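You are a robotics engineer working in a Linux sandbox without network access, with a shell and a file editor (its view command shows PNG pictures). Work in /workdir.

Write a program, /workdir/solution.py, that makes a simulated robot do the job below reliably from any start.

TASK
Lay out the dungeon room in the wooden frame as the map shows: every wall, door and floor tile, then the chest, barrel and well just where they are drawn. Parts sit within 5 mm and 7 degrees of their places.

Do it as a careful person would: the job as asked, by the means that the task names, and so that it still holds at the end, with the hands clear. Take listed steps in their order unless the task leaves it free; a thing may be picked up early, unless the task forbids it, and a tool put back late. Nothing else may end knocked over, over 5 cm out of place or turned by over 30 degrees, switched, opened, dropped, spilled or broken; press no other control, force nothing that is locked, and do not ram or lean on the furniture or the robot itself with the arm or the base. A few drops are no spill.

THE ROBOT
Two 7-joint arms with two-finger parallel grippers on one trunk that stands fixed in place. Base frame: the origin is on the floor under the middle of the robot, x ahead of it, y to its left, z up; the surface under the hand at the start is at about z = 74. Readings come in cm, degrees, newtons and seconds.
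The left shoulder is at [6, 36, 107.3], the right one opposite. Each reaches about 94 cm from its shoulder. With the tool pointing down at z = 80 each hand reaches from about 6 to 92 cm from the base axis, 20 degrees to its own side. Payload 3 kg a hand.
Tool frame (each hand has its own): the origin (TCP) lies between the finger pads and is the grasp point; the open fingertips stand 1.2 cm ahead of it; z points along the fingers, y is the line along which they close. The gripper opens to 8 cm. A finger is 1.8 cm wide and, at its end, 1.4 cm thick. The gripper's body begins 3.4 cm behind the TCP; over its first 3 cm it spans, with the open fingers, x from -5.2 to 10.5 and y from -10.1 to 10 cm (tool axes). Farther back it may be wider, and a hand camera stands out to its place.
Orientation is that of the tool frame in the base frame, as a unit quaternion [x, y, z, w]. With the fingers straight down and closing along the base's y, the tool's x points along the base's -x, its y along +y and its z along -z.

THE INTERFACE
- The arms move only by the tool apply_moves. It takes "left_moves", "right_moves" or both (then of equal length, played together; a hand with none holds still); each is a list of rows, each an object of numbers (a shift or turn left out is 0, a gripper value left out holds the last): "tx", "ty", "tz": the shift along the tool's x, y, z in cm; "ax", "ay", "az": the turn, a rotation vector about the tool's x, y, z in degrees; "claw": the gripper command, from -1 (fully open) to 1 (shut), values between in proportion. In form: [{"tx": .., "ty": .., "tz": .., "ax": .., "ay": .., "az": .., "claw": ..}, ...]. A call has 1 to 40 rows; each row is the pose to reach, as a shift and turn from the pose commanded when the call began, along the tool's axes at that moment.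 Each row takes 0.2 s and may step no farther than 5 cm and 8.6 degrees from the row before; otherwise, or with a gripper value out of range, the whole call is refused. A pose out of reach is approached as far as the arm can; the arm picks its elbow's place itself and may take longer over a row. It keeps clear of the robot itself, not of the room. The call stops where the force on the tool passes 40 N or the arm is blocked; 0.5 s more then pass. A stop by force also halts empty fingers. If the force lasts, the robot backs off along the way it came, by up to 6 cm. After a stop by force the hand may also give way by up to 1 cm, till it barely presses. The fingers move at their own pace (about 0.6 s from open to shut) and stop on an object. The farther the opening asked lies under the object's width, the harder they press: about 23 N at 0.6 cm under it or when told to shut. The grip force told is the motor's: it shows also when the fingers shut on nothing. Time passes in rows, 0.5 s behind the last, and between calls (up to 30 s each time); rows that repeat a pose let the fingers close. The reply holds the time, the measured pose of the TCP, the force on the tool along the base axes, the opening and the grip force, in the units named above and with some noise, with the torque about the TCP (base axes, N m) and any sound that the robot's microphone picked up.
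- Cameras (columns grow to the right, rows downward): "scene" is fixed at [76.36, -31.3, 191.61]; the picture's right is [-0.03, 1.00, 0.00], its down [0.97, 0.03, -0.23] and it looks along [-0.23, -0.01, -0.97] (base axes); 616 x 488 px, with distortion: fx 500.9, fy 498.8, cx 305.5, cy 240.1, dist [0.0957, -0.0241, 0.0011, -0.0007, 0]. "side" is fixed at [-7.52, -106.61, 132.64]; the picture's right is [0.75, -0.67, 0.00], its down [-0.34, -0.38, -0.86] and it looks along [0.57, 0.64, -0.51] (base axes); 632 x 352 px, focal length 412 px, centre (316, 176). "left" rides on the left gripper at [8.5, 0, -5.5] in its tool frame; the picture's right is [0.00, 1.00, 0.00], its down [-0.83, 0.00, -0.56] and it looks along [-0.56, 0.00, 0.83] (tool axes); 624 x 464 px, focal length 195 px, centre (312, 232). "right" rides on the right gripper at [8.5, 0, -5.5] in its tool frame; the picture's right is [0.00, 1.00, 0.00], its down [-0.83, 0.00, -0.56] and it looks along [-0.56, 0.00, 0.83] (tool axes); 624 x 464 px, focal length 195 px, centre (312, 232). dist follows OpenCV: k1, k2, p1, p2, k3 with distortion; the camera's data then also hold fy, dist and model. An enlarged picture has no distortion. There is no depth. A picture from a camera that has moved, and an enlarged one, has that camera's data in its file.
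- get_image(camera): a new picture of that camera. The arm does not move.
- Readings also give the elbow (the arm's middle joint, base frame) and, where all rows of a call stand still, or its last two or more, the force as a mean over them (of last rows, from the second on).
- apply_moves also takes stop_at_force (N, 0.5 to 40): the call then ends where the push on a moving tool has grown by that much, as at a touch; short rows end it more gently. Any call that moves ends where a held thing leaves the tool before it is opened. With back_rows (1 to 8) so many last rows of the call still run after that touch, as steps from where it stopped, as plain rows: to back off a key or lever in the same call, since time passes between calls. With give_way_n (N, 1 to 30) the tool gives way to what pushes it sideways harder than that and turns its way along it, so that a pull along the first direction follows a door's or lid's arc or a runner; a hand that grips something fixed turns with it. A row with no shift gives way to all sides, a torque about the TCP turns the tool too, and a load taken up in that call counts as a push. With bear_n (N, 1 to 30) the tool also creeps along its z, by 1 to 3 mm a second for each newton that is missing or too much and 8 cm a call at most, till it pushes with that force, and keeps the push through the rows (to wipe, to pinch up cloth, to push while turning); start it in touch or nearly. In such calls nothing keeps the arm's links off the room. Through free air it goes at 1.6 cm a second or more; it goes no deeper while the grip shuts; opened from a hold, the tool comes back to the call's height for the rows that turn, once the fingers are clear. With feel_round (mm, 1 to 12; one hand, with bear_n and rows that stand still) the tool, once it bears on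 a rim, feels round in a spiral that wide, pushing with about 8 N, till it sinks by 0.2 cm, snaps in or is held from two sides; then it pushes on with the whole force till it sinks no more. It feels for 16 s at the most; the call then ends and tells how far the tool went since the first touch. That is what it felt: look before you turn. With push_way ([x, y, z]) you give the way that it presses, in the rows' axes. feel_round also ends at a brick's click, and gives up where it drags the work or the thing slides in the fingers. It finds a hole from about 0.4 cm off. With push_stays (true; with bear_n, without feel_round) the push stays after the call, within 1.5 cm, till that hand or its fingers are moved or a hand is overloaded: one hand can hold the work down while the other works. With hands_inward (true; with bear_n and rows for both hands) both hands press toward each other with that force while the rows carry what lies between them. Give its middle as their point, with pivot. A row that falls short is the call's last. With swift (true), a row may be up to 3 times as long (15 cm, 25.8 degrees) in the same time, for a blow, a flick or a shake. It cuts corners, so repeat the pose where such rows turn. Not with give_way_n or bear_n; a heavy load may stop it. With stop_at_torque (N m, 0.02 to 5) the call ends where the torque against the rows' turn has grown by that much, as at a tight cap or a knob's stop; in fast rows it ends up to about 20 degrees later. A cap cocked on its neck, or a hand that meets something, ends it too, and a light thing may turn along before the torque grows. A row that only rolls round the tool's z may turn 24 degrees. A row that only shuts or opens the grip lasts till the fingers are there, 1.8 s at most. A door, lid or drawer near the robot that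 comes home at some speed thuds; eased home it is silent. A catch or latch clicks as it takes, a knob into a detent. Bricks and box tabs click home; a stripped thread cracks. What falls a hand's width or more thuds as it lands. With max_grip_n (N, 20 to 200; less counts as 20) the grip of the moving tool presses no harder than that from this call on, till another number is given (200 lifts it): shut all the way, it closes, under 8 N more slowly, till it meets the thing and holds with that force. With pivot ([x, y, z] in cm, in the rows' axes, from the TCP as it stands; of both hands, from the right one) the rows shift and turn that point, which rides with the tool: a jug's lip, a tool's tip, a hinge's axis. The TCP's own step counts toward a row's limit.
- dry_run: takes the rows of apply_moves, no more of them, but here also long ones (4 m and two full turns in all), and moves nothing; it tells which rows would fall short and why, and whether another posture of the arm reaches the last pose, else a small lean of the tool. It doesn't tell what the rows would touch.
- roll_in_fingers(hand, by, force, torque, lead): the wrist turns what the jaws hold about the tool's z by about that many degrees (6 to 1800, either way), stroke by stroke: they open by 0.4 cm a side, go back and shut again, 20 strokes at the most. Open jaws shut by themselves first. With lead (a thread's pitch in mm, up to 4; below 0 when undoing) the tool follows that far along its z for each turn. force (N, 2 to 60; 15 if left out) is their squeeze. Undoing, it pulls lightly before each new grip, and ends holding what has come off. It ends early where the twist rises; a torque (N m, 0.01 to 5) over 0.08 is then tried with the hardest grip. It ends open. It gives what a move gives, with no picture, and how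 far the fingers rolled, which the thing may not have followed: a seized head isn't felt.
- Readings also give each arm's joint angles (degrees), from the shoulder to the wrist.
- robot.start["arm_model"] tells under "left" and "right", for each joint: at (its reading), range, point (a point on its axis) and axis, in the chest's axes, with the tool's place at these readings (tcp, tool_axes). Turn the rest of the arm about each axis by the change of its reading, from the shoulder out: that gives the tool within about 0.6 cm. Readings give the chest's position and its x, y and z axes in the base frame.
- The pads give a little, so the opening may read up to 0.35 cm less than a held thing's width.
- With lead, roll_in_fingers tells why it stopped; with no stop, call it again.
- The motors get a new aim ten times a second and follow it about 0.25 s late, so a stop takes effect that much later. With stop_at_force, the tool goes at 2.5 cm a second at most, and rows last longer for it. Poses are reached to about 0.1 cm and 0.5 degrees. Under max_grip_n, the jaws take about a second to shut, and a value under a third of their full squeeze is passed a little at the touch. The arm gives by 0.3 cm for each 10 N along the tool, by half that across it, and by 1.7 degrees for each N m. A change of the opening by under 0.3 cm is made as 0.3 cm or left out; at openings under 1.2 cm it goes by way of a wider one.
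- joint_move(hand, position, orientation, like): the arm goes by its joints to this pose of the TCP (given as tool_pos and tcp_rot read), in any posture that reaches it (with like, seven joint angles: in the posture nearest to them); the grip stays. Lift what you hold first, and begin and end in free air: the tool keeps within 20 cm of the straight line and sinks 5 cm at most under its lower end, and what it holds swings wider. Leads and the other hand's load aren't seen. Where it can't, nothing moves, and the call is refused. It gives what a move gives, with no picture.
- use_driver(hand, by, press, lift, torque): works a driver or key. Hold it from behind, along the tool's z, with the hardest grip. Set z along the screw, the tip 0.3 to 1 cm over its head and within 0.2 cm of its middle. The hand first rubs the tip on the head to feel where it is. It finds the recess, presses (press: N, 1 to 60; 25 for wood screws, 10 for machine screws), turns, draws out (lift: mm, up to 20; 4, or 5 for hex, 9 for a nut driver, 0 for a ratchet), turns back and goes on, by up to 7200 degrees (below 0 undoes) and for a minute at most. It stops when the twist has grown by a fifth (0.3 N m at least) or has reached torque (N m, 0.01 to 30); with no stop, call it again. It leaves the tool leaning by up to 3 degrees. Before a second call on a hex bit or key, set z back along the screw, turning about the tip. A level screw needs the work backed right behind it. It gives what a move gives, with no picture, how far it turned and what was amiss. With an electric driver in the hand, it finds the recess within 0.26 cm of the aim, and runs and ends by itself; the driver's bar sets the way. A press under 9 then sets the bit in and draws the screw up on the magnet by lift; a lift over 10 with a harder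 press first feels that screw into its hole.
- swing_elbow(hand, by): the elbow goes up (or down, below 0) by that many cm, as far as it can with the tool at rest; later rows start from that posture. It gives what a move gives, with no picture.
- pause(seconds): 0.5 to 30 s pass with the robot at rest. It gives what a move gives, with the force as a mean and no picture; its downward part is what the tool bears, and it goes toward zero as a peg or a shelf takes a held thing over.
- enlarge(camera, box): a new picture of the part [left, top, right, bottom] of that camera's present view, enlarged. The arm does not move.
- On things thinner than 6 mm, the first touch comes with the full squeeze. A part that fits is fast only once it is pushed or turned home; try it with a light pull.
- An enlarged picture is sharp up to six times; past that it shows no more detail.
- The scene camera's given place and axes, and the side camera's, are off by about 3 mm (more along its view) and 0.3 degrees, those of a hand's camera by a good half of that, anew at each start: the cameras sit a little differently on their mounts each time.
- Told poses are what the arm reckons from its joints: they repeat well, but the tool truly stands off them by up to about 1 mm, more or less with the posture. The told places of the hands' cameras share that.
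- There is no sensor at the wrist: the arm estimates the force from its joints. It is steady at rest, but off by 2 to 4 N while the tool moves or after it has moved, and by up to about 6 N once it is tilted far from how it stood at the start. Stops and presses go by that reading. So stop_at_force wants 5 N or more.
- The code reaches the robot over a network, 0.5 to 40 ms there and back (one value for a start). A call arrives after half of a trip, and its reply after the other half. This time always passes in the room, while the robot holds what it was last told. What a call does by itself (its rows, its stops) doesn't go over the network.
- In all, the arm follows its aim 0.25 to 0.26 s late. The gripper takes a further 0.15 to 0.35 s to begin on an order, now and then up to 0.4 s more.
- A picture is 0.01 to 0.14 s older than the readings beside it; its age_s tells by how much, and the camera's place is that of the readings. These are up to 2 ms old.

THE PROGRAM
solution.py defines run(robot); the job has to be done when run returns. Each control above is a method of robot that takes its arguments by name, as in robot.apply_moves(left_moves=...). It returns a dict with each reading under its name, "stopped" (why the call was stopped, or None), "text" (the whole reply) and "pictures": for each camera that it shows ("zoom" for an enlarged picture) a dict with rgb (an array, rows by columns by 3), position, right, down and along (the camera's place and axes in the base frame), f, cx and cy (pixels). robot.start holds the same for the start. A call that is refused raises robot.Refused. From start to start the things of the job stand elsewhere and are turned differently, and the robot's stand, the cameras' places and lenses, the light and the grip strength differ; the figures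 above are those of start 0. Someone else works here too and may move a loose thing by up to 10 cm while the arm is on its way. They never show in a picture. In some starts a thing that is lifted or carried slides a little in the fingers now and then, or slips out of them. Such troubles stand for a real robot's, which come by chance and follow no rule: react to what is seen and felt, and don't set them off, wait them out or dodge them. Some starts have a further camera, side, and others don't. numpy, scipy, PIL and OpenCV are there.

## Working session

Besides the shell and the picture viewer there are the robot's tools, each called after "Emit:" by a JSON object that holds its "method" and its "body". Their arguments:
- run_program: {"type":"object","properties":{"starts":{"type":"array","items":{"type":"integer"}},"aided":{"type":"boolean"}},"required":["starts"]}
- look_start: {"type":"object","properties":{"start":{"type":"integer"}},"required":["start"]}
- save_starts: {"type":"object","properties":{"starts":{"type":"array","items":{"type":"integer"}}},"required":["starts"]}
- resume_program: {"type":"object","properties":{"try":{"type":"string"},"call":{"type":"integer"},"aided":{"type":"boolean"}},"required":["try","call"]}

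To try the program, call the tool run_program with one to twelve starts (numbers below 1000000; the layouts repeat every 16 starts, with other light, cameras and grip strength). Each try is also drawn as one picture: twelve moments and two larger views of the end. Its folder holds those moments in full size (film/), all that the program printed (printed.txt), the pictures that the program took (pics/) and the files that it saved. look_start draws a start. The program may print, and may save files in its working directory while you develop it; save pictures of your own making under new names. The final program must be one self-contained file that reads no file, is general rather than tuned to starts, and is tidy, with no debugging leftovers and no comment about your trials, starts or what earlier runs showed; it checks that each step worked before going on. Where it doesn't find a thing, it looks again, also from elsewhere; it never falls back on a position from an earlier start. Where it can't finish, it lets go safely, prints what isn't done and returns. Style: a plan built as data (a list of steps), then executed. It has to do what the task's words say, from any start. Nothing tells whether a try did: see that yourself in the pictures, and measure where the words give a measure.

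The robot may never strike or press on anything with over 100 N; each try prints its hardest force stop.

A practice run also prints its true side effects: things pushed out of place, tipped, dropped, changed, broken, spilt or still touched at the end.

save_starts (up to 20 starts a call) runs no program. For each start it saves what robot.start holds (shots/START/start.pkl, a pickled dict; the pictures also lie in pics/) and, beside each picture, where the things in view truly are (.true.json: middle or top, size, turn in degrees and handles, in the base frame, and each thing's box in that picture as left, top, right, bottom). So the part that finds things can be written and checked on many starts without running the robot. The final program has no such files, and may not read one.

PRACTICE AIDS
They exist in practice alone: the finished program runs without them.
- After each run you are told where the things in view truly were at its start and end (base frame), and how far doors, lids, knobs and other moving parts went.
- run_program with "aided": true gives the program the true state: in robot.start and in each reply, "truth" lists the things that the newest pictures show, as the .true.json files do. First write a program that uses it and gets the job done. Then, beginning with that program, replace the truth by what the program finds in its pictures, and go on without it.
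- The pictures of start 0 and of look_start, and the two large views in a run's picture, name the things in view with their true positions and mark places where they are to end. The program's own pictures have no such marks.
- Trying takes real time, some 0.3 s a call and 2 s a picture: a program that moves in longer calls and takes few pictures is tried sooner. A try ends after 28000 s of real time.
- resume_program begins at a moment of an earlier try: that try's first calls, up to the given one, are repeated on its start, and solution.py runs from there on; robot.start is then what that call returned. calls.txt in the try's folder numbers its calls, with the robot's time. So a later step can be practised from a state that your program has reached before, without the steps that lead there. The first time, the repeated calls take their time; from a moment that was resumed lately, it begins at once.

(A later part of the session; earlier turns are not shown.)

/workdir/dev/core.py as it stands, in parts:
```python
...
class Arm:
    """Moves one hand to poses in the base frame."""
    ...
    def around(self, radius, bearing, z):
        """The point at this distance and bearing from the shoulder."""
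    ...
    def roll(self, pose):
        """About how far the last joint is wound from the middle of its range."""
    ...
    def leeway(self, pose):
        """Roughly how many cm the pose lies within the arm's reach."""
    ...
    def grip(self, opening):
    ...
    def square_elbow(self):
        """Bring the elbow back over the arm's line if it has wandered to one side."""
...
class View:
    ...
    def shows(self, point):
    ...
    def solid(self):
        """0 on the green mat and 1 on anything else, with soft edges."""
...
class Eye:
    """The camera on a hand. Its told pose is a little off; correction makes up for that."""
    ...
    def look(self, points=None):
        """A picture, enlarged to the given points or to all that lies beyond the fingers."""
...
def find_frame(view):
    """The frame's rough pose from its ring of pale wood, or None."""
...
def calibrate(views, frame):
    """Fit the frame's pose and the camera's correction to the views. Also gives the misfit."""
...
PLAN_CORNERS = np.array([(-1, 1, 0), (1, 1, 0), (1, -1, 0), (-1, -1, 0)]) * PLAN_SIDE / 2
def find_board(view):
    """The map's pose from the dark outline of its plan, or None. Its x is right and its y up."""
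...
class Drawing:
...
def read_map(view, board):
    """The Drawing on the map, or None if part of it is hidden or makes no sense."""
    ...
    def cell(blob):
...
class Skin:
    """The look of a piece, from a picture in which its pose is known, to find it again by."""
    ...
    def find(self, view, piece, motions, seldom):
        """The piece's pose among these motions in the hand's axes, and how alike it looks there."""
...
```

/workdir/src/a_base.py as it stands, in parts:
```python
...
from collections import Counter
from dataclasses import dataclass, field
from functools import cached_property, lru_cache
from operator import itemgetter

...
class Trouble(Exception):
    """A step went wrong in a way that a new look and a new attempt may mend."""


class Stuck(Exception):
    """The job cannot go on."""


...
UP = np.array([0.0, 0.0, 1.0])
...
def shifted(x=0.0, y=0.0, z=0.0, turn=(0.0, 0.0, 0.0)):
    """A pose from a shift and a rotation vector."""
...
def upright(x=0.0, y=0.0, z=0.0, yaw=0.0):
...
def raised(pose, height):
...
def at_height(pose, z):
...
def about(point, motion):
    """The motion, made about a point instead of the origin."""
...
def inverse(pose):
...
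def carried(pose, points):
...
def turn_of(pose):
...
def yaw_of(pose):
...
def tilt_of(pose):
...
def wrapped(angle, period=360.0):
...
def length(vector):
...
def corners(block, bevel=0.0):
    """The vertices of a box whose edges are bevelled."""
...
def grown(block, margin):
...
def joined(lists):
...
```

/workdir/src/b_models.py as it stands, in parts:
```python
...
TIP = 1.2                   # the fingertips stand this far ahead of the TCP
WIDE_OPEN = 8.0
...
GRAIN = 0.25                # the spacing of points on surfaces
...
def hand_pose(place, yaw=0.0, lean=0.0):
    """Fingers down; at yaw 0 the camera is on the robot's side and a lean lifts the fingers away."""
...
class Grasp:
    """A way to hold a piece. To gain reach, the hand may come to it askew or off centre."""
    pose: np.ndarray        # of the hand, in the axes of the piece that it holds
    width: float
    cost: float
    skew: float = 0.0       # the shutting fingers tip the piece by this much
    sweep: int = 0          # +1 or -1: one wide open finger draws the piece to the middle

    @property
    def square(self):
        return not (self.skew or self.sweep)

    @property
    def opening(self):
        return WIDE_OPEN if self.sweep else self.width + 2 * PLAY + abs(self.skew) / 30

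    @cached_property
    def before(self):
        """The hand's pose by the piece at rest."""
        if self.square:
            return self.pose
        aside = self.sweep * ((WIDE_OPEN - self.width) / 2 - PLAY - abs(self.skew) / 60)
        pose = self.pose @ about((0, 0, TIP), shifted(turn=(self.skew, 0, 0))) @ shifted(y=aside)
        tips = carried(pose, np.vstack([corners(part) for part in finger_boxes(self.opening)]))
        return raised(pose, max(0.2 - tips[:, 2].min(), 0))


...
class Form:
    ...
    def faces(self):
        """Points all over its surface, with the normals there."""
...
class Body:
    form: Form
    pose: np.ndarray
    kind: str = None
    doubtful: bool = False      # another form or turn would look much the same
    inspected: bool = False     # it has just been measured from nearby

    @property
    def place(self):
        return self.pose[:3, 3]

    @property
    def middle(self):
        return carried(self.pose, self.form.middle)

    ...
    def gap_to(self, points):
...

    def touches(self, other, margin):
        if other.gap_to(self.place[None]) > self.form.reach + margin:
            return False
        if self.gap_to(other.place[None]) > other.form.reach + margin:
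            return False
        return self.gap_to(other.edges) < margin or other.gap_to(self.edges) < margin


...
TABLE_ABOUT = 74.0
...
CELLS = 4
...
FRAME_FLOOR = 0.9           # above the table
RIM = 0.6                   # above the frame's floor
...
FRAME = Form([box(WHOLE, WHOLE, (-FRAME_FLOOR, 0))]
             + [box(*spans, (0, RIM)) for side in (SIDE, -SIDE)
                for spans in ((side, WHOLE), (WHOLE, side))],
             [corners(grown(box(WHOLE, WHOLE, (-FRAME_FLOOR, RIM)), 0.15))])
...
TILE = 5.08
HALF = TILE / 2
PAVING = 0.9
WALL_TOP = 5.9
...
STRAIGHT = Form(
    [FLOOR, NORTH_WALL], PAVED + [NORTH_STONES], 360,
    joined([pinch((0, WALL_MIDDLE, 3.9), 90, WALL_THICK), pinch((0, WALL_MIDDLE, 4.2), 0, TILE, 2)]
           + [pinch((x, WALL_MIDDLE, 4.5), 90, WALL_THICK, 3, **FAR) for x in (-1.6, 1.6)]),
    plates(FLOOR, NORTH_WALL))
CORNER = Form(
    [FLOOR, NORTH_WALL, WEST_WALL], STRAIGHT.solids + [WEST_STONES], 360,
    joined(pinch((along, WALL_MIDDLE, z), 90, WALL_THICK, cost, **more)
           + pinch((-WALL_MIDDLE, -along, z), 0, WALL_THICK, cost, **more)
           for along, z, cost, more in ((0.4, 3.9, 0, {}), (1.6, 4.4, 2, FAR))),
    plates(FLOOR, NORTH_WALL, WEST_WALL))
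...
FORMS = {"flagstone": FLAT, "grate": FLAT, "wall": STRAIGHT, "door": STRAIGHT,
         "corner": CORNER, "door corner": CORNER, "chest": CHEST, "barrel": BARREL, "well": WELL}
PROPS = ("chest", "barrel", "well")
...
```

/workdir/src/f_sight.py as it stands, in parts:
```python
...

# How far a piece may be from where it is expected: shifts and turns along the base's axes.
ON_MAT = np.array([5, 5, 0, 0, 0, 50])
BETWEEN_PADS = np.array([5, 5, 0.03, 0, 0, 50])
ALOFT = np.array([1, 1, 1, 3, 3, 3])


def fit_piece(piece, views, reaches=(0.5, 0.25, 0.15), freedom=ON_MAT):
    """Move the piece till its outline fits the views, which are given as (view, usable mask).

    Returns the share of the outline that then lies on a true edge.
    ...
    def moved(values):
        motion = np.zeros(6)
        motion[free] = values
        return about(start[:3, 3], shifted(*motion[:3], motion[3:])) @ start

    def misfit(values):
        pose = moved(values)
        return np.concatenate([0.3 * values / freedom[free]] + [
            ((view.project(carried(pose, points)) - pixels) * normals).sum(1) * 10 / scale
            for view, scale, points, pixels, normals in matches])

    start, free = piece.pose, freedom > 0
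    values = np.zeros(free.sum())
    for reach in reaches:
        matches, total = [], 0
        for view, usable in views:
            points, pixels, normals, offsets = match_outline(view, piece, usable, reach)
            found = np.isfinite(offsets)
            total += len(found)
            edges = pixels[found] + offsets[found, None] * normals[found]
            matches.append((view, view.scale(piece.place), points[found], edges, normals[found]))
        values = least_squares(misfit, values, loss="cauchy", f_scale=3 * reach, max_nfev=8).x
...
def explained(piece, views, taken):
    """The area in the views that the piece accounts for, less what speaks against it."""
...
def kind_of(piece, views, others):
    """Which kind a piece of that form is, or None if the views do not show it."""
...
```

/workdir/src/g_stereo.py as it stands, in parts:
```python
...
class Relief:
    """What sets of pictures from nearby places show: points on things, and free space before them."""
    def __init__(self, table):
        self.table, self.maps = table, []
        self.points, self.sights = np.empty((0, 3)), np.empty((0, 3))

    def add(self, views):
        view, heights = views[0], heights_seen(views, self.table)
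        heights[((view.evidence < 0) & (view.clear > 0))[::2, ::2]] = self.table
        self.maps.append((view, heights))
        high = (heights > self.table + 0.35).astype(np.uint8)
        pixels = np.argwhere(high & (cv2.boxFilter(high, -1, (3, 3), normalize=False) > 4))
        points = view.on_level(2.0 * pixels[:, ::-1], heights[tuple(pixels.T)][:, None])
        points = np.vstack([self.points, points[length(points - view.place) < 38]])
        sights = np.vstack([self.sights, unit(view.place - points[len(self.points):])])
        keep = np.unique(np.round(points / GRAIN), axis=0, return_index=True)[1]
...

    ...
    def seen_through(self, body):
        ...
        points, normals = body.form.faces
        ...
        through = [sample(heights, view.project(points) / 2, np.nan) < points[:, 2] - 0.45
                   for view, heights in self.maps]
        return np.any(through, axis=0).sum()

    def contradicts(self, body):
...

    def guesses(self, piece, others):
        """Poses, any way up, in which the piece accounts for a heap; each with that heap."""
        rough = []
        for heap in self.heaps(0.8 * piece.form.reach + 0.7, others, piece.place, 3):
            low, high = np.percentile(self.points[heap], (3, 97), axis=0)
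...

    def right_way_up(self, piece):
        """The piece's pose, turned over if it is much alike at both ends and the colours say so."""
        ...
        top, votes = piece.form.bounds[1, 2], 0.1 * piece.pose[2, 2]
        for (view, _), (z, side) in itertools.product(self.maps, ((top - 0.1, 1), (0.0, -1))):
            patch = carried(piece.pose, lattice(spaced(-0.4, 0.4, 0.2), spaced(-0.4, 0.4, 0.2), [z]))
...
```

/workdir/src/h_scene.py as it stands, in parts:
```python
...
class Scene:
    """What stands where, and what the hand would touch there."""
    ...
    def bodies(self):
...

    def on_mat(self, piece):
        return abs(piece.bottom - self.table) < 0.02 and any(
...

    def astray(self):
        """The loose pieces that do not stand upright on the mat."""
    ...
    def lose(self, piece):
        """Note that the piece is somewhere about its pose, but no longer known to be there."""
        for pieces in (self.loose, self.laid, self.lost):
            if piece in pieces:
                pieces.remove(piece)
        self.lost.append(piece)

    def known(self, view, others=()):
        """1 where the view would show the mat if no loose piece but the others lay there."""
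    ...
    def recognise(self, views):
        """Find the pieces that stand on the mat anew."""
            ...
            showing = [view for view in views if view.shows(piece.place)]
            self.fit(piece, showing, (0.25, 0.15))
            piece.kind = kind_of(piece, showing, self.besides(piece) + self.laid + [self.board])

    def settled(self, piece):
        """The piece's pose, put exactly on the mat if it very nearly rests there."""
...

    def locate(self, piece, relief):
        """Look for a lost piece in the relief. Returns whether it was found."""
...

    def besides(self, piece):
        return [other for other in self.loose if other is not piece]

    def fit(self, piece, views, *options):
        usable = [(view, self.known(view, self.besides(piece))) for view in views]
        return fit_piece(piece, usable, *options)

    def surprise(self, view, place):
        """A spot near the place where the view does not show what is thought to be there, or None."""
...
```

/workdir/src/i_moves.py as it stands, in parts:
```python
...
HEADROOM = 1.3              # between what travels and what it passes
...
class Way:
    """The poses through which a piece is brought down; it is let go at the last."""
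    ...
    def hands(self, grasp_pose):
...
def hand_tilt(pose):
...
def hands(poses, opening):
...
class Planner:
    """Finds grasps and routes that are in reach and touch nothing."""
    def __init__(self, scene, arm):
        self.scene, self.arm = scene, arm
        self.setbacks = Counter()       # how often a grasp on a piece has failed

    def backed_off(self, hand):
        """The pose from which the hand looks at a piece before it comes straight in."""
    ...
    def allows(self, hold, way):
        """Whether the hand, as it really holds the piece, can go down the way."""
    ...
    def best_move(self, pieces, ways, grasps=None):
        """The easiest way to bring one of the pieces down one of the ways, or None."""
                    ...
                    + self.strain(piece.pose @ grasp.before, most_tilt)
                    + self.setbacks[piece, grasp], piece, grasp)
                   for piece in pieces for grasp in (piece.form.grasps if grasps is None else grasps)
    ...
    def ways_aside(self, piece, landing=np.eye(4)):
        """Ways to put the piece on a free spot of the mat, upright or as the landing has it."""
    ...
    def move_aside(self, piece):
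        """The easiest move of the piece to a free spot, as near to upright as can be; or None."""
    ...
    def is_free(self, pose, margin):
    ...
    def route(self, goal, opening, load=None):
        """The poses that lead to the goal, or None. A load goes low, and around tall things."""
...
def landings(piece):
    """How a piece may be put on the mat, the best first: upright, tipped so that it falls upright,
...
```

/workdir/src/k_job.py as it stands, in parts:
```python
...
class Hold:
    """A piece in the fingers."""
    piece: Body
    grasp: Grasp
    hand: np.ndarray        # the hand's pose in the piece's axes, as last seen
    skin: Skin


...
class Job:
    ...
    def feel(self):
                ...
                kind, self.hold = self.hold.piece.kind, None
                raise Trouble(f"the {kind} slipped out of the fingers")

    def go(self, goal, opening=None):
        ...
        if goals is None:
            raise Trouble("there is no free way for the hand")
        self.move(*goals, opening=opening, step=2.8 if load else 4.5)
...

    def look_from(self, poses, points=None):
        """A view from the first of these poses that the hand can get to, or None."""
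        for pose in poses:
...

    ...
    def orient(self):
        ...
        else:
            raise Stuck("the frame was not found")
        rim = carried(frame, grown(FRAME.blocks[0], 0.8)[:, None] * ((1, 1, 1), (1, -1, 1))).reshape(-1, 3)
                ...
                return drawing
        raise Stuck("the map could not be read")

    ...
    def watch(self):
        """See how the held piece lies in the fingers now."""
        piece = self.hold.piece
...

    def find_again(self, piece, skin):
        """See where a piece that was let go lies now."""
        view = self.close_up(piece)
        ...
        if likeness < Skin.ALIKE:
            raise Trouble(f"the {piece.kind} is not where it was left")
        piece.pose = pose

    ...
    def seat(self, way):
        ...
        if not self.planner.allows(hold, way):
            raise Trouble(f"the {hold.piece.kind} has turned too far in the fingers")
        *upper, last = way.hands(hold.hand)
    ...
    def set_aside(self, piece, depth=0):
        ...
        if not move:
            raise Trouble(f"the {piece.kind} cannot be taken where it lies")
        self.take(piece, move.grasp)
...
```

```bash
cd /workdir && python - <<'E'
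import re
def sub(f,a,b,n=1):
    s=open(f).read(); assert s.count(a)>=1,(f,a); open(f,'w').write(s.replace(a,b) if n==0 else s.replace(a,b,n))
sub('src/a_base.py','''    """A step went wrong in a way that a new look and a new attempt may mend."""
''','''    """A step went wrong in a way that a new look and a new attempt may mend."""

    def __init__(self, reason, place=None):
        super().__init__(reason)
        self.place = place      # where things may no longer be as they are thought to be
''')
sub('src/b_models.py','''    @cached_property
    def before(self):''','''    @property
    def approach(self):
        """What grasps have in common that differ only in the place of the fingertips."""
        return tuple(self.pose[:3, 1:3].round(2).flat)

    @cached_property
    def before(self):''')
sub('src/b_models.py','''    doubtful: bool = False      # another form or turn would look much the same
    inspected: bool = False     # it has just been measured from nearby
''','''    match: float = 1.0          # the share of its outline that the survey found
    doubtful: bool = False      # another form or turn would look much the same
    inspected: bool = False     # it and its surroundings have been measured from nearby
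''')
sub('src/b_models.py','''    def touches(self, other, margin):''','''    def is_at(self, pose, sideways, upward, turn):
        """Whether it is that near to the pose, or to one in which it would look the same."""
        miss = inverse(pose) @ self.pose
        yaw = wrapped(yaw_of(miss), self.form.period or 1)
        return (length(miss[:2, 3]) < sideways and abs(miss[2, 3]) < upward
                and max(abs(yaw), tilt_of(miss)) < turn)

    def touches(self, other, margin):''')
sub('src/f_sight.py','''# How far a piece may be from where it is expected: shifts and turns along the base's axes.
ON_MAT = np.array([5, 5, 0, 0, 0, 50])
BETWEEN_PADS = np.array([5, 5, 0.03, 0, 0, 50])
ALOFT = np.array([1, 1, 1, 3, 3, 3])


def fit_piece(piece, views, reaches=(0.5, 0.25, 0.15), freedom=ON_MAT):
    """Move the piece till its outline fits the views, which are given as (view, usable mask).
''','''def fit_piece(piece, views, reaches):
    """Slide the piece till its outline fits the views, which are given as (view, usable mask).
''')
sub('src/f_sight.py','''        motion = np.zeros(6)
        motion[free] = values
        return about(start[:3, 3], shifted(*motion[:3], motion[3:])) @ start
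''','''        return about(start[:3, 3], upright(*values[:2], yaw=values[2])) @ start
''')
sub('src/f_sight.py','0.3 * values / freedom[free]','values / (16, 16, 160)')
sub('src/f_sight.py','''    start, free = piece.pose, freedom > 0
    values = np.zeros(free.sum())
''','''    start, values = piece.pose, np.zeros(3)
''')
sub('src/g_stereo.py','''    def guesses(self, piece, others):
        """Poses, any way up, in which the piece accounts for a heap; each with that heap."""''','''    def guesses(self, piece, others, place):
        """Poses, any way up, in which the piece accounts for a heap; each with that heap."""''')
sub('src/g_stereo.py','others, piece.place, 3)','others, place, 3)')
sub('src/h_scene.py','''            if piece in pieces:
                pieces.remove(piece)
        self.lost.append(piece)
''','''            if piece in pieces:
                pieces.remove(piece)
        if piece.kind:
            self.lost.append(piece)
''')
sub('src/h_scene.py','''            self.fit(piece, showing, (0.25, 0.15))
''','''            piece.match = self.fit(piece, showing, (0.25, 0.15))
''')
s=open('src/h_scene.py').read()
a=s.index('    def locate('); b=s.index('    def besides(')
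s=s[:a]+'''    def best_guess(self, piece, relief, place):
        """How well the relief near the place shows a lost piece, and in which pose."""
        views = [(view, self.known(view, self.loose)) for view in relief.views]
        blank = [np.zeros(view.solid.shape, np.uint8) for view in relief.views]
        merits = [(-np.inf, None)]
        for guess, heap in relief.guesses(piece, self.bodies, place):
            guess.pose = self.settled(guess)
            if self.on_mat(guess):
                fit_piece(guess, views, (0.4, 0.2))
            merits.append((relief.merit(guess, heap, self.bodies) - 0.06 * len(piece.form.faces[0])
                           + explained(guess, views, blank) / GRAIN ** 2 / len(views), guess))
        return max(merits, key=first_item)

    def revise(self, relief, place):
        """Give up the poses that the relief contradicts, and find the lost pieces in it."""
        for piece in self.laid + self.loose:
            if length(piece.place - place) < 20 and relief.contradicts(piece):
                self.lose(piece)
        while self.lost:
            merit, guess, piece = max(((*self.best_guess(piece, relief, place), piece)
                                       for piece in self.lost), key=first_item)
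            if merit < 0:
                break
            piece.pose, piece.inspected = relief.right_way_up(guess), True
            if tilt_of(piece.pose) < 1:
                piece.kind = kind_of(piece, relief.views, self.bodies[1:]) or piece.kind
            self.lost.remove(piece)
            self.loose.append(piece)

'''+s[b:]
s=s.replace('''    def fit(self, piece, views, *options):
        usable = [(view, self.known(view, self.besides(piece))) for view in views]
        return fit_piece(piece, usable, *options)''','''    def fit(self, piece, views, reaches):
        usable = [(view, self.known(view, self.besides(piece))) for view in views]
        return fit_piece(piece, usable, reaches)''')
open('src/h_scene.py','w').write(s)
sub('src/g_stereo.py','''        self.table, self.maps = table, []
''','''        self.table, self.views, self.heights = table, [], []
''')
sub('src/g_stereo.py','''        self.maps.append((view, heights))
''','''        self.views.append(view)
        self.heights.append(heights)
''')
sub('src/g_stereo.py','for view, heights in self.maps]','for view, heights in zip(self.views, self.heights)]')
sub('src/g_stereo.py','for (view, _), (z, side) in itertools.product(self.maps,','for view, (z, side) in itertools.product(self.views,')
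sub('src/i_moves.py','''        self.setbacks = Counter()       # how often a grasp on a piece has failed''','''        self.setbacks = Counter()       # how often an approach to a piece has led to trouble''')
sub('src/i_moves.py','''                    + self.setbacks[piece, grasp], piece, grasp)''','''                    + 2 * max(self.setbacks[piece, grasp.approach] - 1, 0), piece, grasp)''')
E
cat > src/j_plan.py <<'E'


# ---------------------------------------------------------------------------- the plan

PITCH = TILE - 0.02         # tiles are laid edge to edge about the middle of the frame
FINGER_ROOM = 2.2           # the last floor tile is set down this far out, then pushed home


@dataclass(frozen=True)
class Recover:
    """Empty the hand and look closely wherever something went wrong."""

    def __str__(self):
        return "recovering"


@dataclass(frozen=True)
class Survey:
    """Find the pieces on the mat."""

    def __str__(self):
        return "finding the pieces"


@dataclass(frozen=True)
class Tidy:
    """Stand the pieces that have fallen on the mat again."""

    def __str__(self):
        return "picking up what fell"


@dataclass(frozen=True)
class KeepInReach:
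    """Move a prop if the finished walls would stand in the way of taking it."""
    kind: str

    def __str__(self):
        return f"keeping the {self.kind} in reach"


@dataclass(frozen=True)
class Lay:
    """Put a piece of this kind at (x, y, z, yaw) of the frame."""
    kind: str
    place: tuple
    outward: tuple = (0, 0)     # from where a tile comes up against those before it
    aside: tuple = (0.0, 0.0)   # how far off its place it is set down, to be pushed from there

    def __str__(self):
        return f"the {self.kind} at ({self.place[0]:.1f}, {self.place[1]:.1f})"


@dataclass(frozen=True)
class Push:
    """Slide a floor tile home if it lies off its place."""
    lay: Lay

    def __str__(self):
        return f"pushing {self.lay} home"


@dataclass(frozen=True)
class Check:
    """Look the finished room over."""

    def __str__(self):
        return "the last check"


def tile_at(drawing, row, column, aside=(0.0, 0.0)):
    """The step that lays the tile of one cell."""
    middle = np.array([row, column]) - (CELLS - 1) / 2
    border = np.where(np.abs(middle) > CELLS / 2 - 1, np.sign(middle), 0)
    door = (row, column) in drawing.doors
    facing = np.degrees(np.arctan2(border[1], border[0]))
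    if border.all():
        kind, yaw = "door corner" if door else "corner", facing - 135
    elif border.any():
        kind, yaw = "door" if door else "wall", facing - 90
    else:
        kind, yaw = "grate" if (row, column) in drawing.grates else "flagstone", 0.0
    return Lay(kind, (*middle * PITCH, 0.0, yaw), tuple(np.sign(middle)), aside)


def build_plan(drawing):
    """Floor first, while the fingers still fit beside it; then sides, corners and props."""
    floor = [(2, 2), (2, 1), (1, 2), (1, 1, (0.0, -FINGER_ROOM))]
    sides = [(3, 1), (3, 2), (2, 0), (1, 0), (2, 3), (1, 3), (0, 1), (0, 2)]
    corner_cells = [(3, 0), (3, 3), (0, 0), (0, 3)]
    return [Recover(), Survey(), Tidy(),
            *joined((lay, Push(lay)) for lay in (tile_at(drawing, *cell) for cell in floor)),
            *(KeepInReach(kind) for kind in PROPS),
            *(tile_at(drawing, *cell) for cell in sides + corner_cells),
            *(Lay(kind, (x, y, PAVING, yaw)) for kind in PROPS for x, y, yaw in [drawing.props[kind]]),
            Check()]


def ways_in(step, scene):
    """The ways to bring a piece into the frame: from outside, low, and against its neighbours."""
    def out(pose, offset):
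        return shifted(*scene.frame.pose[:3, :2] @ offset) @ pose

    def tipped(pose, rise, angle):
        return raised(pose, rise) @ about((0, -HALF, 0), shifted(turn=(angle, 0, 0)))

    form, outward = FORMS[step.kind], np.array(step.outward, float)
    offsets = [(2.0, 2.0), (0.45, 2.0), (2.0, 0.45)] if form in (STRAIGHT, CORNER) else []
    ways = []
    for turn in range(0, 360, form.period or 90):
        place = out(scene.in_frame(step.place), step.aside) @ upright(yaw=turn)
        if form is STRAIGHT:
            # Tipped inward, its floor meets the tiles inside while its wall still clears the rim.
            ends = [(tipped(place, 0.5, max(angle, 5)), tipped(place, 0, angle), angle / 4)
                    for angle in (0, 2.5, 5, 8)]
        else:
            ends = [(raised(place, RIM + 0.3 if form is CORNER else 0.35), place, 0.0)]
        for (low, last, cost), offset in itertools.product(
                ends, offsets + [(0.45, 0.45), (0.45, 0.0), (0.0, 0.45), (0.0, 0.0)]):
            far = out(at_height(low, place[2, 3] + RIM + HEADROOM + 0.1), outward * offset)
            near = out(low, outward * np.minimum(offset, 0.45))
            inner = carried(near, form.probes + 0.3 * np.sign(form.probes) * (1, 1, 0))
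            if all(piece.gap_to(inner) > -0.12 for piece in scene.laid):
                ways.append(Way([far, near, low, last], cost + (4 - sum(offset)) / 5 + 2 * offset.count(0),
                                out(np.eye(4), outward)[:3, 3]))
    return ways
E
python - <<'E'
s=open('/workdir/src/h_scene.py').read()
s=s.replace('''    def on_mat(self, piece):''','''    def in_frame(self, place):
        return self.frame.pose @ upright(*place)

    def on_mat(self, piece):''')
open('/workdir/src/h_scene.py','w').write(s)
E
cat > src/k_work.py <<'E'


# ---------------------------------------------------------------------------- looking and handling

def orient(arm, eye):
    """Find and measure the frame and the map. Returns the scene and what the map shows."""
    def look_from(pose, points=None):
        if stopped := arm.move(pose):
            raise Stuck(stopped)
        arm.square_elbow()
        return eye.look(points)

    for x, y in ((48, -36), (50, -22), (48, -50), (56, -36)):
        views = [look_from(hand_pose((x, y, TABLE_ABOUT + 28)))]
        frame = find_frame(views[0])
        if frame is not None:
            break
    else:
        raise Stuck("the frame was not found")
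    rim = carried(frame, corners(grown(FRAME.blocks[0], 0.8)))
    for yaw, x, lean in ((-90, 0, 0), (0, -4, -28), (0, 0, 0), (90, 0, 0), (180, 0, 0)):
        views.append(look_from(frame @ hand_pose((x, 0, 14), yaw, lean), rim))
    for x, y, z in ((-5, 6, 29), (-9, 0, 27), (-7, 14, 27), (-7, -8, 30)):
        views.append(look_from(frame @ hand_pose((x, y, z), 0, 40)))
        frame, eye.correction, misfit = calibrate(views, frame)
        board = find_board(views[-1])
        if board is not None and misfit < 0.6:
            view = eye.look(carried(board, PLAN_CORNERS * 1.15))
            board = find_board(view)
            if board is not None and (drawing := read_map(view, board)):
                return Scene(frame, board), drawing
    raise Stuck("the map could not be read")


@dataclass
class Hold:
    """A piece in the fingers."""
    piece: Body
    grasp: Grasp
    hand: np.ndarray        # the hand's pose in the piece's axes, as last seen
    skin: Skin = None


class Worker:
    """Looks at pieces and handles them, and keeps the scene up to date."""

    # Where the hand looks over the mat from: radius and bearing from the shoulder, turn and lean.
    LOOKOUTS = ([(34, bearing, 0, 0) for bearing in (-56, -28, 0, 28, 56)]
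                + [(52, bearing, 0, 0) for bearing in (48, 18, -18, -48)]
                + [(64, -36, 0, 0), (64, 32, 0, 0)]
                + [(74, bearing, 180, -18) for bearing in (35, 17, -20, -38)])

    def __init__(self, arm, eye, scene):
        self.arm, self.eye, self.scene = arm, eye, scene
        self.planner = Planner(scene, arm)
        self.hold = None

    def lost(self, piece, what):
        """Note that the piece has to be looked for. Returns the trouble to raise."""
        self.scene.lose(piece)
        return Trouble(f"the {piece.kind} {what}", piece.middle)

    # ---- moving

    def press(self, *goals, **options):
        """Move, and notice when the held piece is gone. Returns why it stopped early, or None."""
        stopped = self.arm.move(*goals, **options)
        if hold := self.hold:
            hold.piece.pose = self.arm.pose @ inverse(hold.hand)
            if self.arm.opening < hold.grasp.width - 0.65:
                self.hold = None
                raise self.lost(hold.piece, "slipped out of the fingers")
        return stopped

    def move(self, *goals, **options):
        if stopped := self.press(*goals, **options):
            raise Trouble(stopped, self.arm.pose[:3, 3])

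    def go(self, goal, opening=None):
        load = self.hold and self.hold.piece
        poses = self.planner.route(goal, max(self.arm.opening, opening or 0), load)
        if poses is None:
            raise Trouble("there is no free way for the hand")
        self.move(*poses, opening=opening)
        if not load:
            self.arm.square_elbow()

    def rise(self):
        """Go straight up till the fingers are over the walls."""
        clear = self.scene.table + FRAME_FLOOR + WALL_TOP + TIP + 0.8
        if self.arm.pose[2, 3] < clear:
            self.move(at_height(self.arm.pose, clear), step=1.5)

    # ---- looking

    def look_from(self, poses, points=None):
        """A view from the first of these poses that the hand can get to, or None."""
        for pose in poses:
            if self.planner.is_free(pose, 2.5) and self.planner.route(pose, WIDE_OPEN):
                self.go(pose, WIDE_OPEN)
                return self.eye.look(points)
        return None

    def close_up(self, piece):
        return self.eye.look(carried(piece.pose, corners(grown(piece.form.bounds, 1.0))))

    def look_over_mat(self, shift):
        arm, table = self.arm, self.scene.table
        views = [self.look_from(hand_pose(arm.around(radius - back, bearing + shift, table + z),
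                                          bearing + shift + turn, lean)
                                for back, z in ((0, 26), (4, 30)))
                 for radius, bearing, turn, lean in self.LOOKOUTS]
        return [view for view in views if view]

    def look_at_faces(self, piece, side):
        """A view in which a face of the piece's wall shows, or None."""
        return self.look_from(piece.pose @ upright(yaw=side * yaw) @ hand_pose((x, 0, 13), 0, lean)
                              for x, lean in ((-1, 0), (2, -15), (-6, 20), (7, -35))
                              for yaw in (90, 60, -90, -120))

    def inspect(self, place):
        """Measure the heights around a place from three sides, and revise the scene by them."""
        arm, relief = self.arm, Relief(self.scene.table)
        bearing = arm.bearing(place)
        radius = np.clip(length((place - arm.shoulder)[:2]), 34, 70)
        turns = sorted((-90, 20, 130), reverse=bool(arm.roll(arm.pose) > 0))
        for turn in turns:
            first = self.look_from(hand_pose(arm.around(radius - back, bearing, relief.table + 16 + up),
                                             bearing + turn)
                                   for back, up in ((0, 0), (3, 1), (6, 2), (10, 4), (15, 6)))
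            if first:
                middle, views = arm.pose, [first]
                for x, y in ((-1.0, 1.75), (-1.0, -1.75), (2.0, 0.0)):
                    self.move(middle @ shifted(x, y))
                    views.append(self.eye.look())
                relief.add(views)
        if relief.views:
            self.scene.revise(relief, place)

    def confirm(self, piece):
        """See from where the hand is that the piece, and those by it, stand as they are thought to."""
        scene, before = self.scene, piece.pose
        view = self.eye.look()
        if scene.fit(piece, [view], (0.5, 0.25, 0.15)) < 0.55:
            piece.pose = before
            if not piece.inspected:
                raise self.lost(piece, "is not where it was seen")
        elif not piece.inspected and (spot := scene.surprise(view, piece.place)) is not None:
            piece.inspected = True
            raise Trouble(f"something by the {piece.kind} has moved", spot)

    def watch(self):
        """See how the held piece lies in the fingers now."""
        hold = self.hold
        view = self.close_up(hold.piece)
        pose, likeness = hold.skin.find(view, hold.piece, *Skin.IN_FINGERS)
        if likeness < Skin.ALIKE:
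            raise Trouble(f"the {hold.piece.kind} has shifted too far in the fingers")
        hold.piece.pose, hold.hand = pose, inverse(pose) @ view.hand

    def find_again(self, piece, skin):
        """See where a piece that was let go lies now."""
        pose, likeness = skin.find(self.close_up(piece), piece, *Skin.LET_GO)
        if likeness < Skin.ALIKE:
            raise self.lost(piece, "is not where it was left")
        piece.pose = pose

    # ---- handling

    def take(self, piece, grasp):
        arm, scene = self.arm, self.scene
        self.go(self.planner.backed_off(piece.pose @ grasp.before), grasp.opening)
        if scene.on_mat(piece):
            self.confirm(piece)
        piece.inspected, hand = False, piece.pose @ grasp.before
        above = self.planner.backed_off(hand)
        if not (stopped := arm.move(above, above, hand, stop_at_force=10)):
            arm.grip(0)
        if stopped or not -0.45 < arm.opening - grasp.width < 0.35:
            arm.grip(grasp.opening)
            arm.move(above, step=1.5)
            raise self.lost(piece, "was not between the fingers")
        scene.loose.remove(piece)
        self.hold = Hold(piece, grasp, grasp.pose)

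    def memorise(self):
        """Measure the piece that was just gripped on the mat, and note how it looks."""
        hold = self.hold
        view = self.close_up(hold.piece)
        if self.scene.fit(hold.piece, [view], (0.4, 0.2, 0.1)) < 0.55:
            self.let_go()
            raise self.lost(hold.piece, "is not gripped as planned")
        hold.hand, hold.skin = inverse(hold.piece.pose) @ view.hand, Skin(view, hold.piece)

    def let_go(self):
        hold, self.hold = self.hold, None
        self.scene.loose.append(hold.piece)
        self.arm.grip(min(hold.grasp.width + 0.8, WIDE_OPEN))
        self.rise()

    def seat(self, way, bias):
        """Bring the held piece down a way into the frame. Returns whether it sits at the end."""
        hold = self.hold
        self.watch()
        if not self.planner.allows(hold, way):
            raise Trouble(f"the {hold.piece.kind} has turned too far in the fingers")
        far, near, low, last = (shifted(*bias * way.outward) @ pose for pose in way.hands(hold.hand))
        self.press(far, far, near, near, low, low, last, raised(last, -0.08), step=0.3, stop_at_force=9)
        self.watch()
        return hold.piece.is_at(way.poses[-1], 0.3, 0.22, 4.0)

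    def put_in(self, way):
        """Set the held piece into the frame, let it go and see that it stays."""
        hold, piece = self.hold, self.hold.piece
        self.memorise()
        self.go(way.hands(hold.hand)[0])
        for bias in (0.0, 0.1, -0.1, 0.0):
            if self.seat(way, bias):
                break
            far = way.hands(hold.hand)[0]
            self.move(*[at_height(self.arm.pose, far[2, 3])] * 2, far, step=0.5)
        else:
            raise Trouble(f"the {piece.kind} does not go down", piece.place)
        self.let_go()
        piece.pose = upright(*piece.place[:2], min(pose[2, 3] for pose in way.poses), yaw_of(piece.pose))
        self.find_again(piece, hold.skin)

    def put_down(self, way):
        """Lower the held piece onto the mat, let it go and see how it stands."""
        piece, (above, last) = self.hold.piece, way.hands(self.hold.hand)
        self.go(above)
        self.press(raised(last, -0.3), step=0.25, stop_at_force=8)
        self.let_go()
        piece.pose = way.poses[-1]
        if tilt_of(piece.pose) > 1:
            raise self.lost(piece, "is let go on its edge or side")
        self.confirm(piece)

    def carry_out(self, move):
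        try:
            self.take(move.piece, move.grasp)
            (self.put_in if move.way.precise else self.put_down)(move.way)
        except Trouble:
            self.planner.setbacks[move.piece, move.grasp.approach] += 1
            raise

    def set_aside(self, piece):
        """Move the piece to a free spot; or first what is in the way of that."""
        for _ in range(4):
            move = self.planner.move_aside(piece)
            if move is None:
                break
            if not move.blockers:
                return self.carry_out(move)
            piece = move.blockers[0]
        raise self.lost(piece, "cannot be taken where it lies")

    def lay_down(self):
        """Put the held piece on a free spot of the mat, as near to upright as the hand allows."""
        piece = self.hold.piece
        for landing in landings(piece):
            ways = sorted(self.planner.ways_aside(piece, landing),
                          key=lambda way: way.cost + length(turn_of(inverse(piece.pose) @ way.poses[0])) / 90)
            for way in ways:
                if hand_tilt(way.hands(self.hold.hand)[0]) < 62 and self.planner.allows(self.hold, way):
                    return self.put_down(way)
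        self.put_down_here()
        raise self.lost(piece, "found no room on the mat")

    def put_down_here(self):
        """Lower the held piece till it meets something, and let it go."""
        self.press(raised(self.arm.pose, self.scene.table - self.hold.piece.bottom),
                   step=0.25, stop_at_force=6)
        self.let_go()

    def push(self, tile, goal):
        """Slide a floor tile with the fingertips, along the side on which it is farthest off."""
        miss = goal[:3, 3] - tile.place
        direction = max((side * goal[:3, axis] for axis in (0, 1) for side in (-1, 1)), key=miss.dot)
        tips = tile.place - direction * (HALF + 0.9) + (0.25 + TIP) * UP
        shift = direction * (direction @ miss)
        for turn in (0, 180):
            yaw = np.degrees(np.arctan2(direction[1], direction[0])) + turn
            start, end = hand_pose(tips - 0.6 * direction, yaw), hand_pose(tips + shift, yaw)
            blockers = self.scene.blockers(hands([start], 1.5), -0.1)
            if blockers is not None and self.arm.leeway(start) > 0:
                break
        else:
            raise self.lost(tile, "cannot be pushed where it lies")
        if blockers:
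            return self.set_aside(blockers[0])
        self.go(raised(start, 3.0), 1.5)
        skin = Skin(self.close_up(tile), tile)
        self.move(start, stop_at_force=10)
        self.press(end, step=0.25, stop_at_force=10)
        back = shifted(*-0.4 * direction) @ self.arm.pose
        self.move(back, back, raised(back, 3.0), step=1.0)
        tile.pose = shifted(*tile.place + shift - goal[:3, 3]) @ goal @ upright(
            yaw=90 * round(yaw_of(inverse(goal) @ tile.pose) / 90))
        self.find_again(tile, skin)
E
rm src/k_job.py
cat > src/l_job.py <<'E'


# ---------------------------------------------------------------------------- executing the plan

class Job:
    """Always does the first step of the plan that is not done; a step may come undone again."""

    def __init__(self, worker, plan):
        self.worker, self.scene, self.plan = worker, worker.scene, plan
        self.lays = [step for step in plan if isinstance(step, Lay)]
        self.pieces = {}            # for each Lay, the piece that was put there
        self.doubts = []            # places that have to be inspected
        self.finished = set()
        self.attempts = Counter()
        self.actions = {Recover: self.recover, Survey: self.survey, Tidy: self.tidy, Lay: self.lay,
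                        Push: self.push, KeepInReach: self.keep_in_reach, Check: self.check}

    def is_done(self, step):
        match step:
            case Recover():
                return not (self.worker.hold or self.doubts)
            case Survey():
                return not self.wanted() - self.stock()
            case Tidy():
                return not self.scene.astray()
            case Lay():
                return self.pieces.get(step) in self.scene.laid
            case Push(lay):
                return self.is_done(lay) and self.pieces[lay].is_at(self.goal(lay), 0.36, 0.3, 5)
        return step in self.finished

    def undone(self):
        return [step for step in self.plan if not self.is_done(step)]

    def goal(self, lay):
        return self.scene.in_frame(lay.place)

    def wanted(self):
        return Counter(lay.kind for lay in self.lays if not self.is_done(lay))

    def stock(self):
        return Counter(piece.kind for piece in self.scene.loose)

    def execute(self):
        while undone := self.undone():
            step = undone[0]
            self.attempts[step] += 1
            if self.attempts[step] > (60 if isinstance(step, (Recover, Tidy)) else 12):
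                raise Stuck(f"{step} failed too often")
            try:
                self.actions[type(step)](step)
            except (Trouble, self.worker.arm.robot.Refused) as trouble:
                print(f"{step}: {trouble}")
                if getattr(trouble, "place", None) is not None:
                    self.doubts.append(trouble.place)
            self.accept()

    def accept(self):
        """Count the pieces as laid that are seen to lie where a step has tried to put them."""
        for lay in self.lays:
            bounds = (FINGER_ROOM + 1, 0.3, 15) if Push(lay) in self.plan else (0.4, 0.3, 5.5)
            for piece in self.scene.loose:
                if (self.attempts[lay] and not self.is_done(lay) and piece.kind == lay.kind
                        and piece.is_at(self.goal(lay), *bounds)):
                    self.scene.loose.remove(piece)
                    self.scene.laid.append(piece)
                    self.pieces = {other: own for other, own in self.pieces.items() if own is not piece}
                    self.pieces[lay] = piece

    def recover(self, _):
        if self.worker.hold:
            return self.worker.lay_down()
        self.worker.rise()
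        self.worker.inspect(self.doubts.pop(0))

    def survey(self, step):
        """Look over the whole mat, and again at what is unclear; inspect what may be missing."""
        worker, scene = self.worker, self.scene
        views = worker.look_over_mat((0, 6, -6)[(self.attempts[step] - 1) % 3])
        for side in (1, -1, 0):
            scene.recognise(views)
            missing, surplus = self.wanted() - self.stock(), self.stock() - self.wanted()
            unclear = [piece for piece in scene.loose if piece.kind is None or piece.doubtful
                       or (side < 0 and missing and piece.kind in surplus)]
            if not side or not (unclear or missing):
                break
            views += filter(None, [worker.look_at_faces(piece, side) for piece in unclear])
        if missing:
            strangers = joined(sorted((piece for piece in scene.loose if piece.kind == kind),
                                      key=attrgetter("match"))[:count] for kind, count in surplus.items())
            scene.loose = [piece for piece in scene.loose if piece not in strangers]
            scene.lost = [Body(FORMS[kind], np.eye(4), kind) for kind in missing.elements()]
            self.doubts += [piece.place for piece in strangers or [scene.frame]]

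    def tidy(self, _):
        self.worker.set_aside(max(self.scene.astray(), key=attrgetter("bottom")))

    def lay(self, step):
        worker = self.worker
        pieces = [piece for piece in self.scene.loose if piece.kind == step.kind]
        move = worker.planner.best_move(pieces, ways_in(step, self.scene))
        if move is None:
            worker.set_aside(max(pieces, key=lambda piece: worker.arm.leeway(hand_pose(piece.place))))
        elif move.blockers:
            worker.set_aside(move.blockers[0])
        else:
            worker.carry_out(move)

    def push(self, step):
        self.worker.push(self.pieces[step.lay], self.goal(step.lay))

    def keep_in_reach(self, step):
        finished = Scene(self.scene.frame.pose, self.scene.board.pose)
        finished.laid = [Body(FORMS[lay.kind], self.goal(lay)) for lay in self.lays if lay.kind not in PROPS]
        planner = Planner(finished, self.worker.arm)
        prop = next(piece for piece in self.scene.loose if piece.kind == step.kind)
        if planner.best_move([prop], planner.ways_aside(prop)):
            self.finished.add(step)
        else:
            self.worker.set_aside(prop)

    def check(self, step):
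        self.worker.inspect(self.scene.frame.place)
        self.accept()
        if self.undone() == [step]:
            self.finished.add(step)


def run(robot):
    arm, job = Arm(robot, "right"), None
    try:
        other = Arm(robot, "left")
        other.move(hand_pose((32, min(other.pose[1, 3], 20), 112)), hand_pose((30, 34, 112)))
        eye = Eye(robot, arm)
        scene, drawing = orient(arm, eye)
        job = Job(Worker(arm, eye, scene), build_plan(drawing))
        job.execute()
        print("The room is laid out.")
    except (Stuck, robot.Refused) as reason:
        print(f"Stopped: {reason}. Not done:", "; ".join(map(str, job.undone())) if job else "everything")
    with suppress(Trouble, robot.Refused):
        if job and job.worker.hold:
            job.worker.put_down_here()
    arm.move(at_height(arm.pose, max(arm.pose[2, 3], TABLE_ABOUT + 16)), hand_pose((45, -36, 102)))
E
sed -i 's/^from operator import itemgetter/from operator import attrgetter, itemgetter/; s/^from dataclasses import dataclass, field/from contextlib import suppress\nfrom dataclasses import dataclass, field/' src/a_base.py; python --version
```

```text
Python 3.13.15
```

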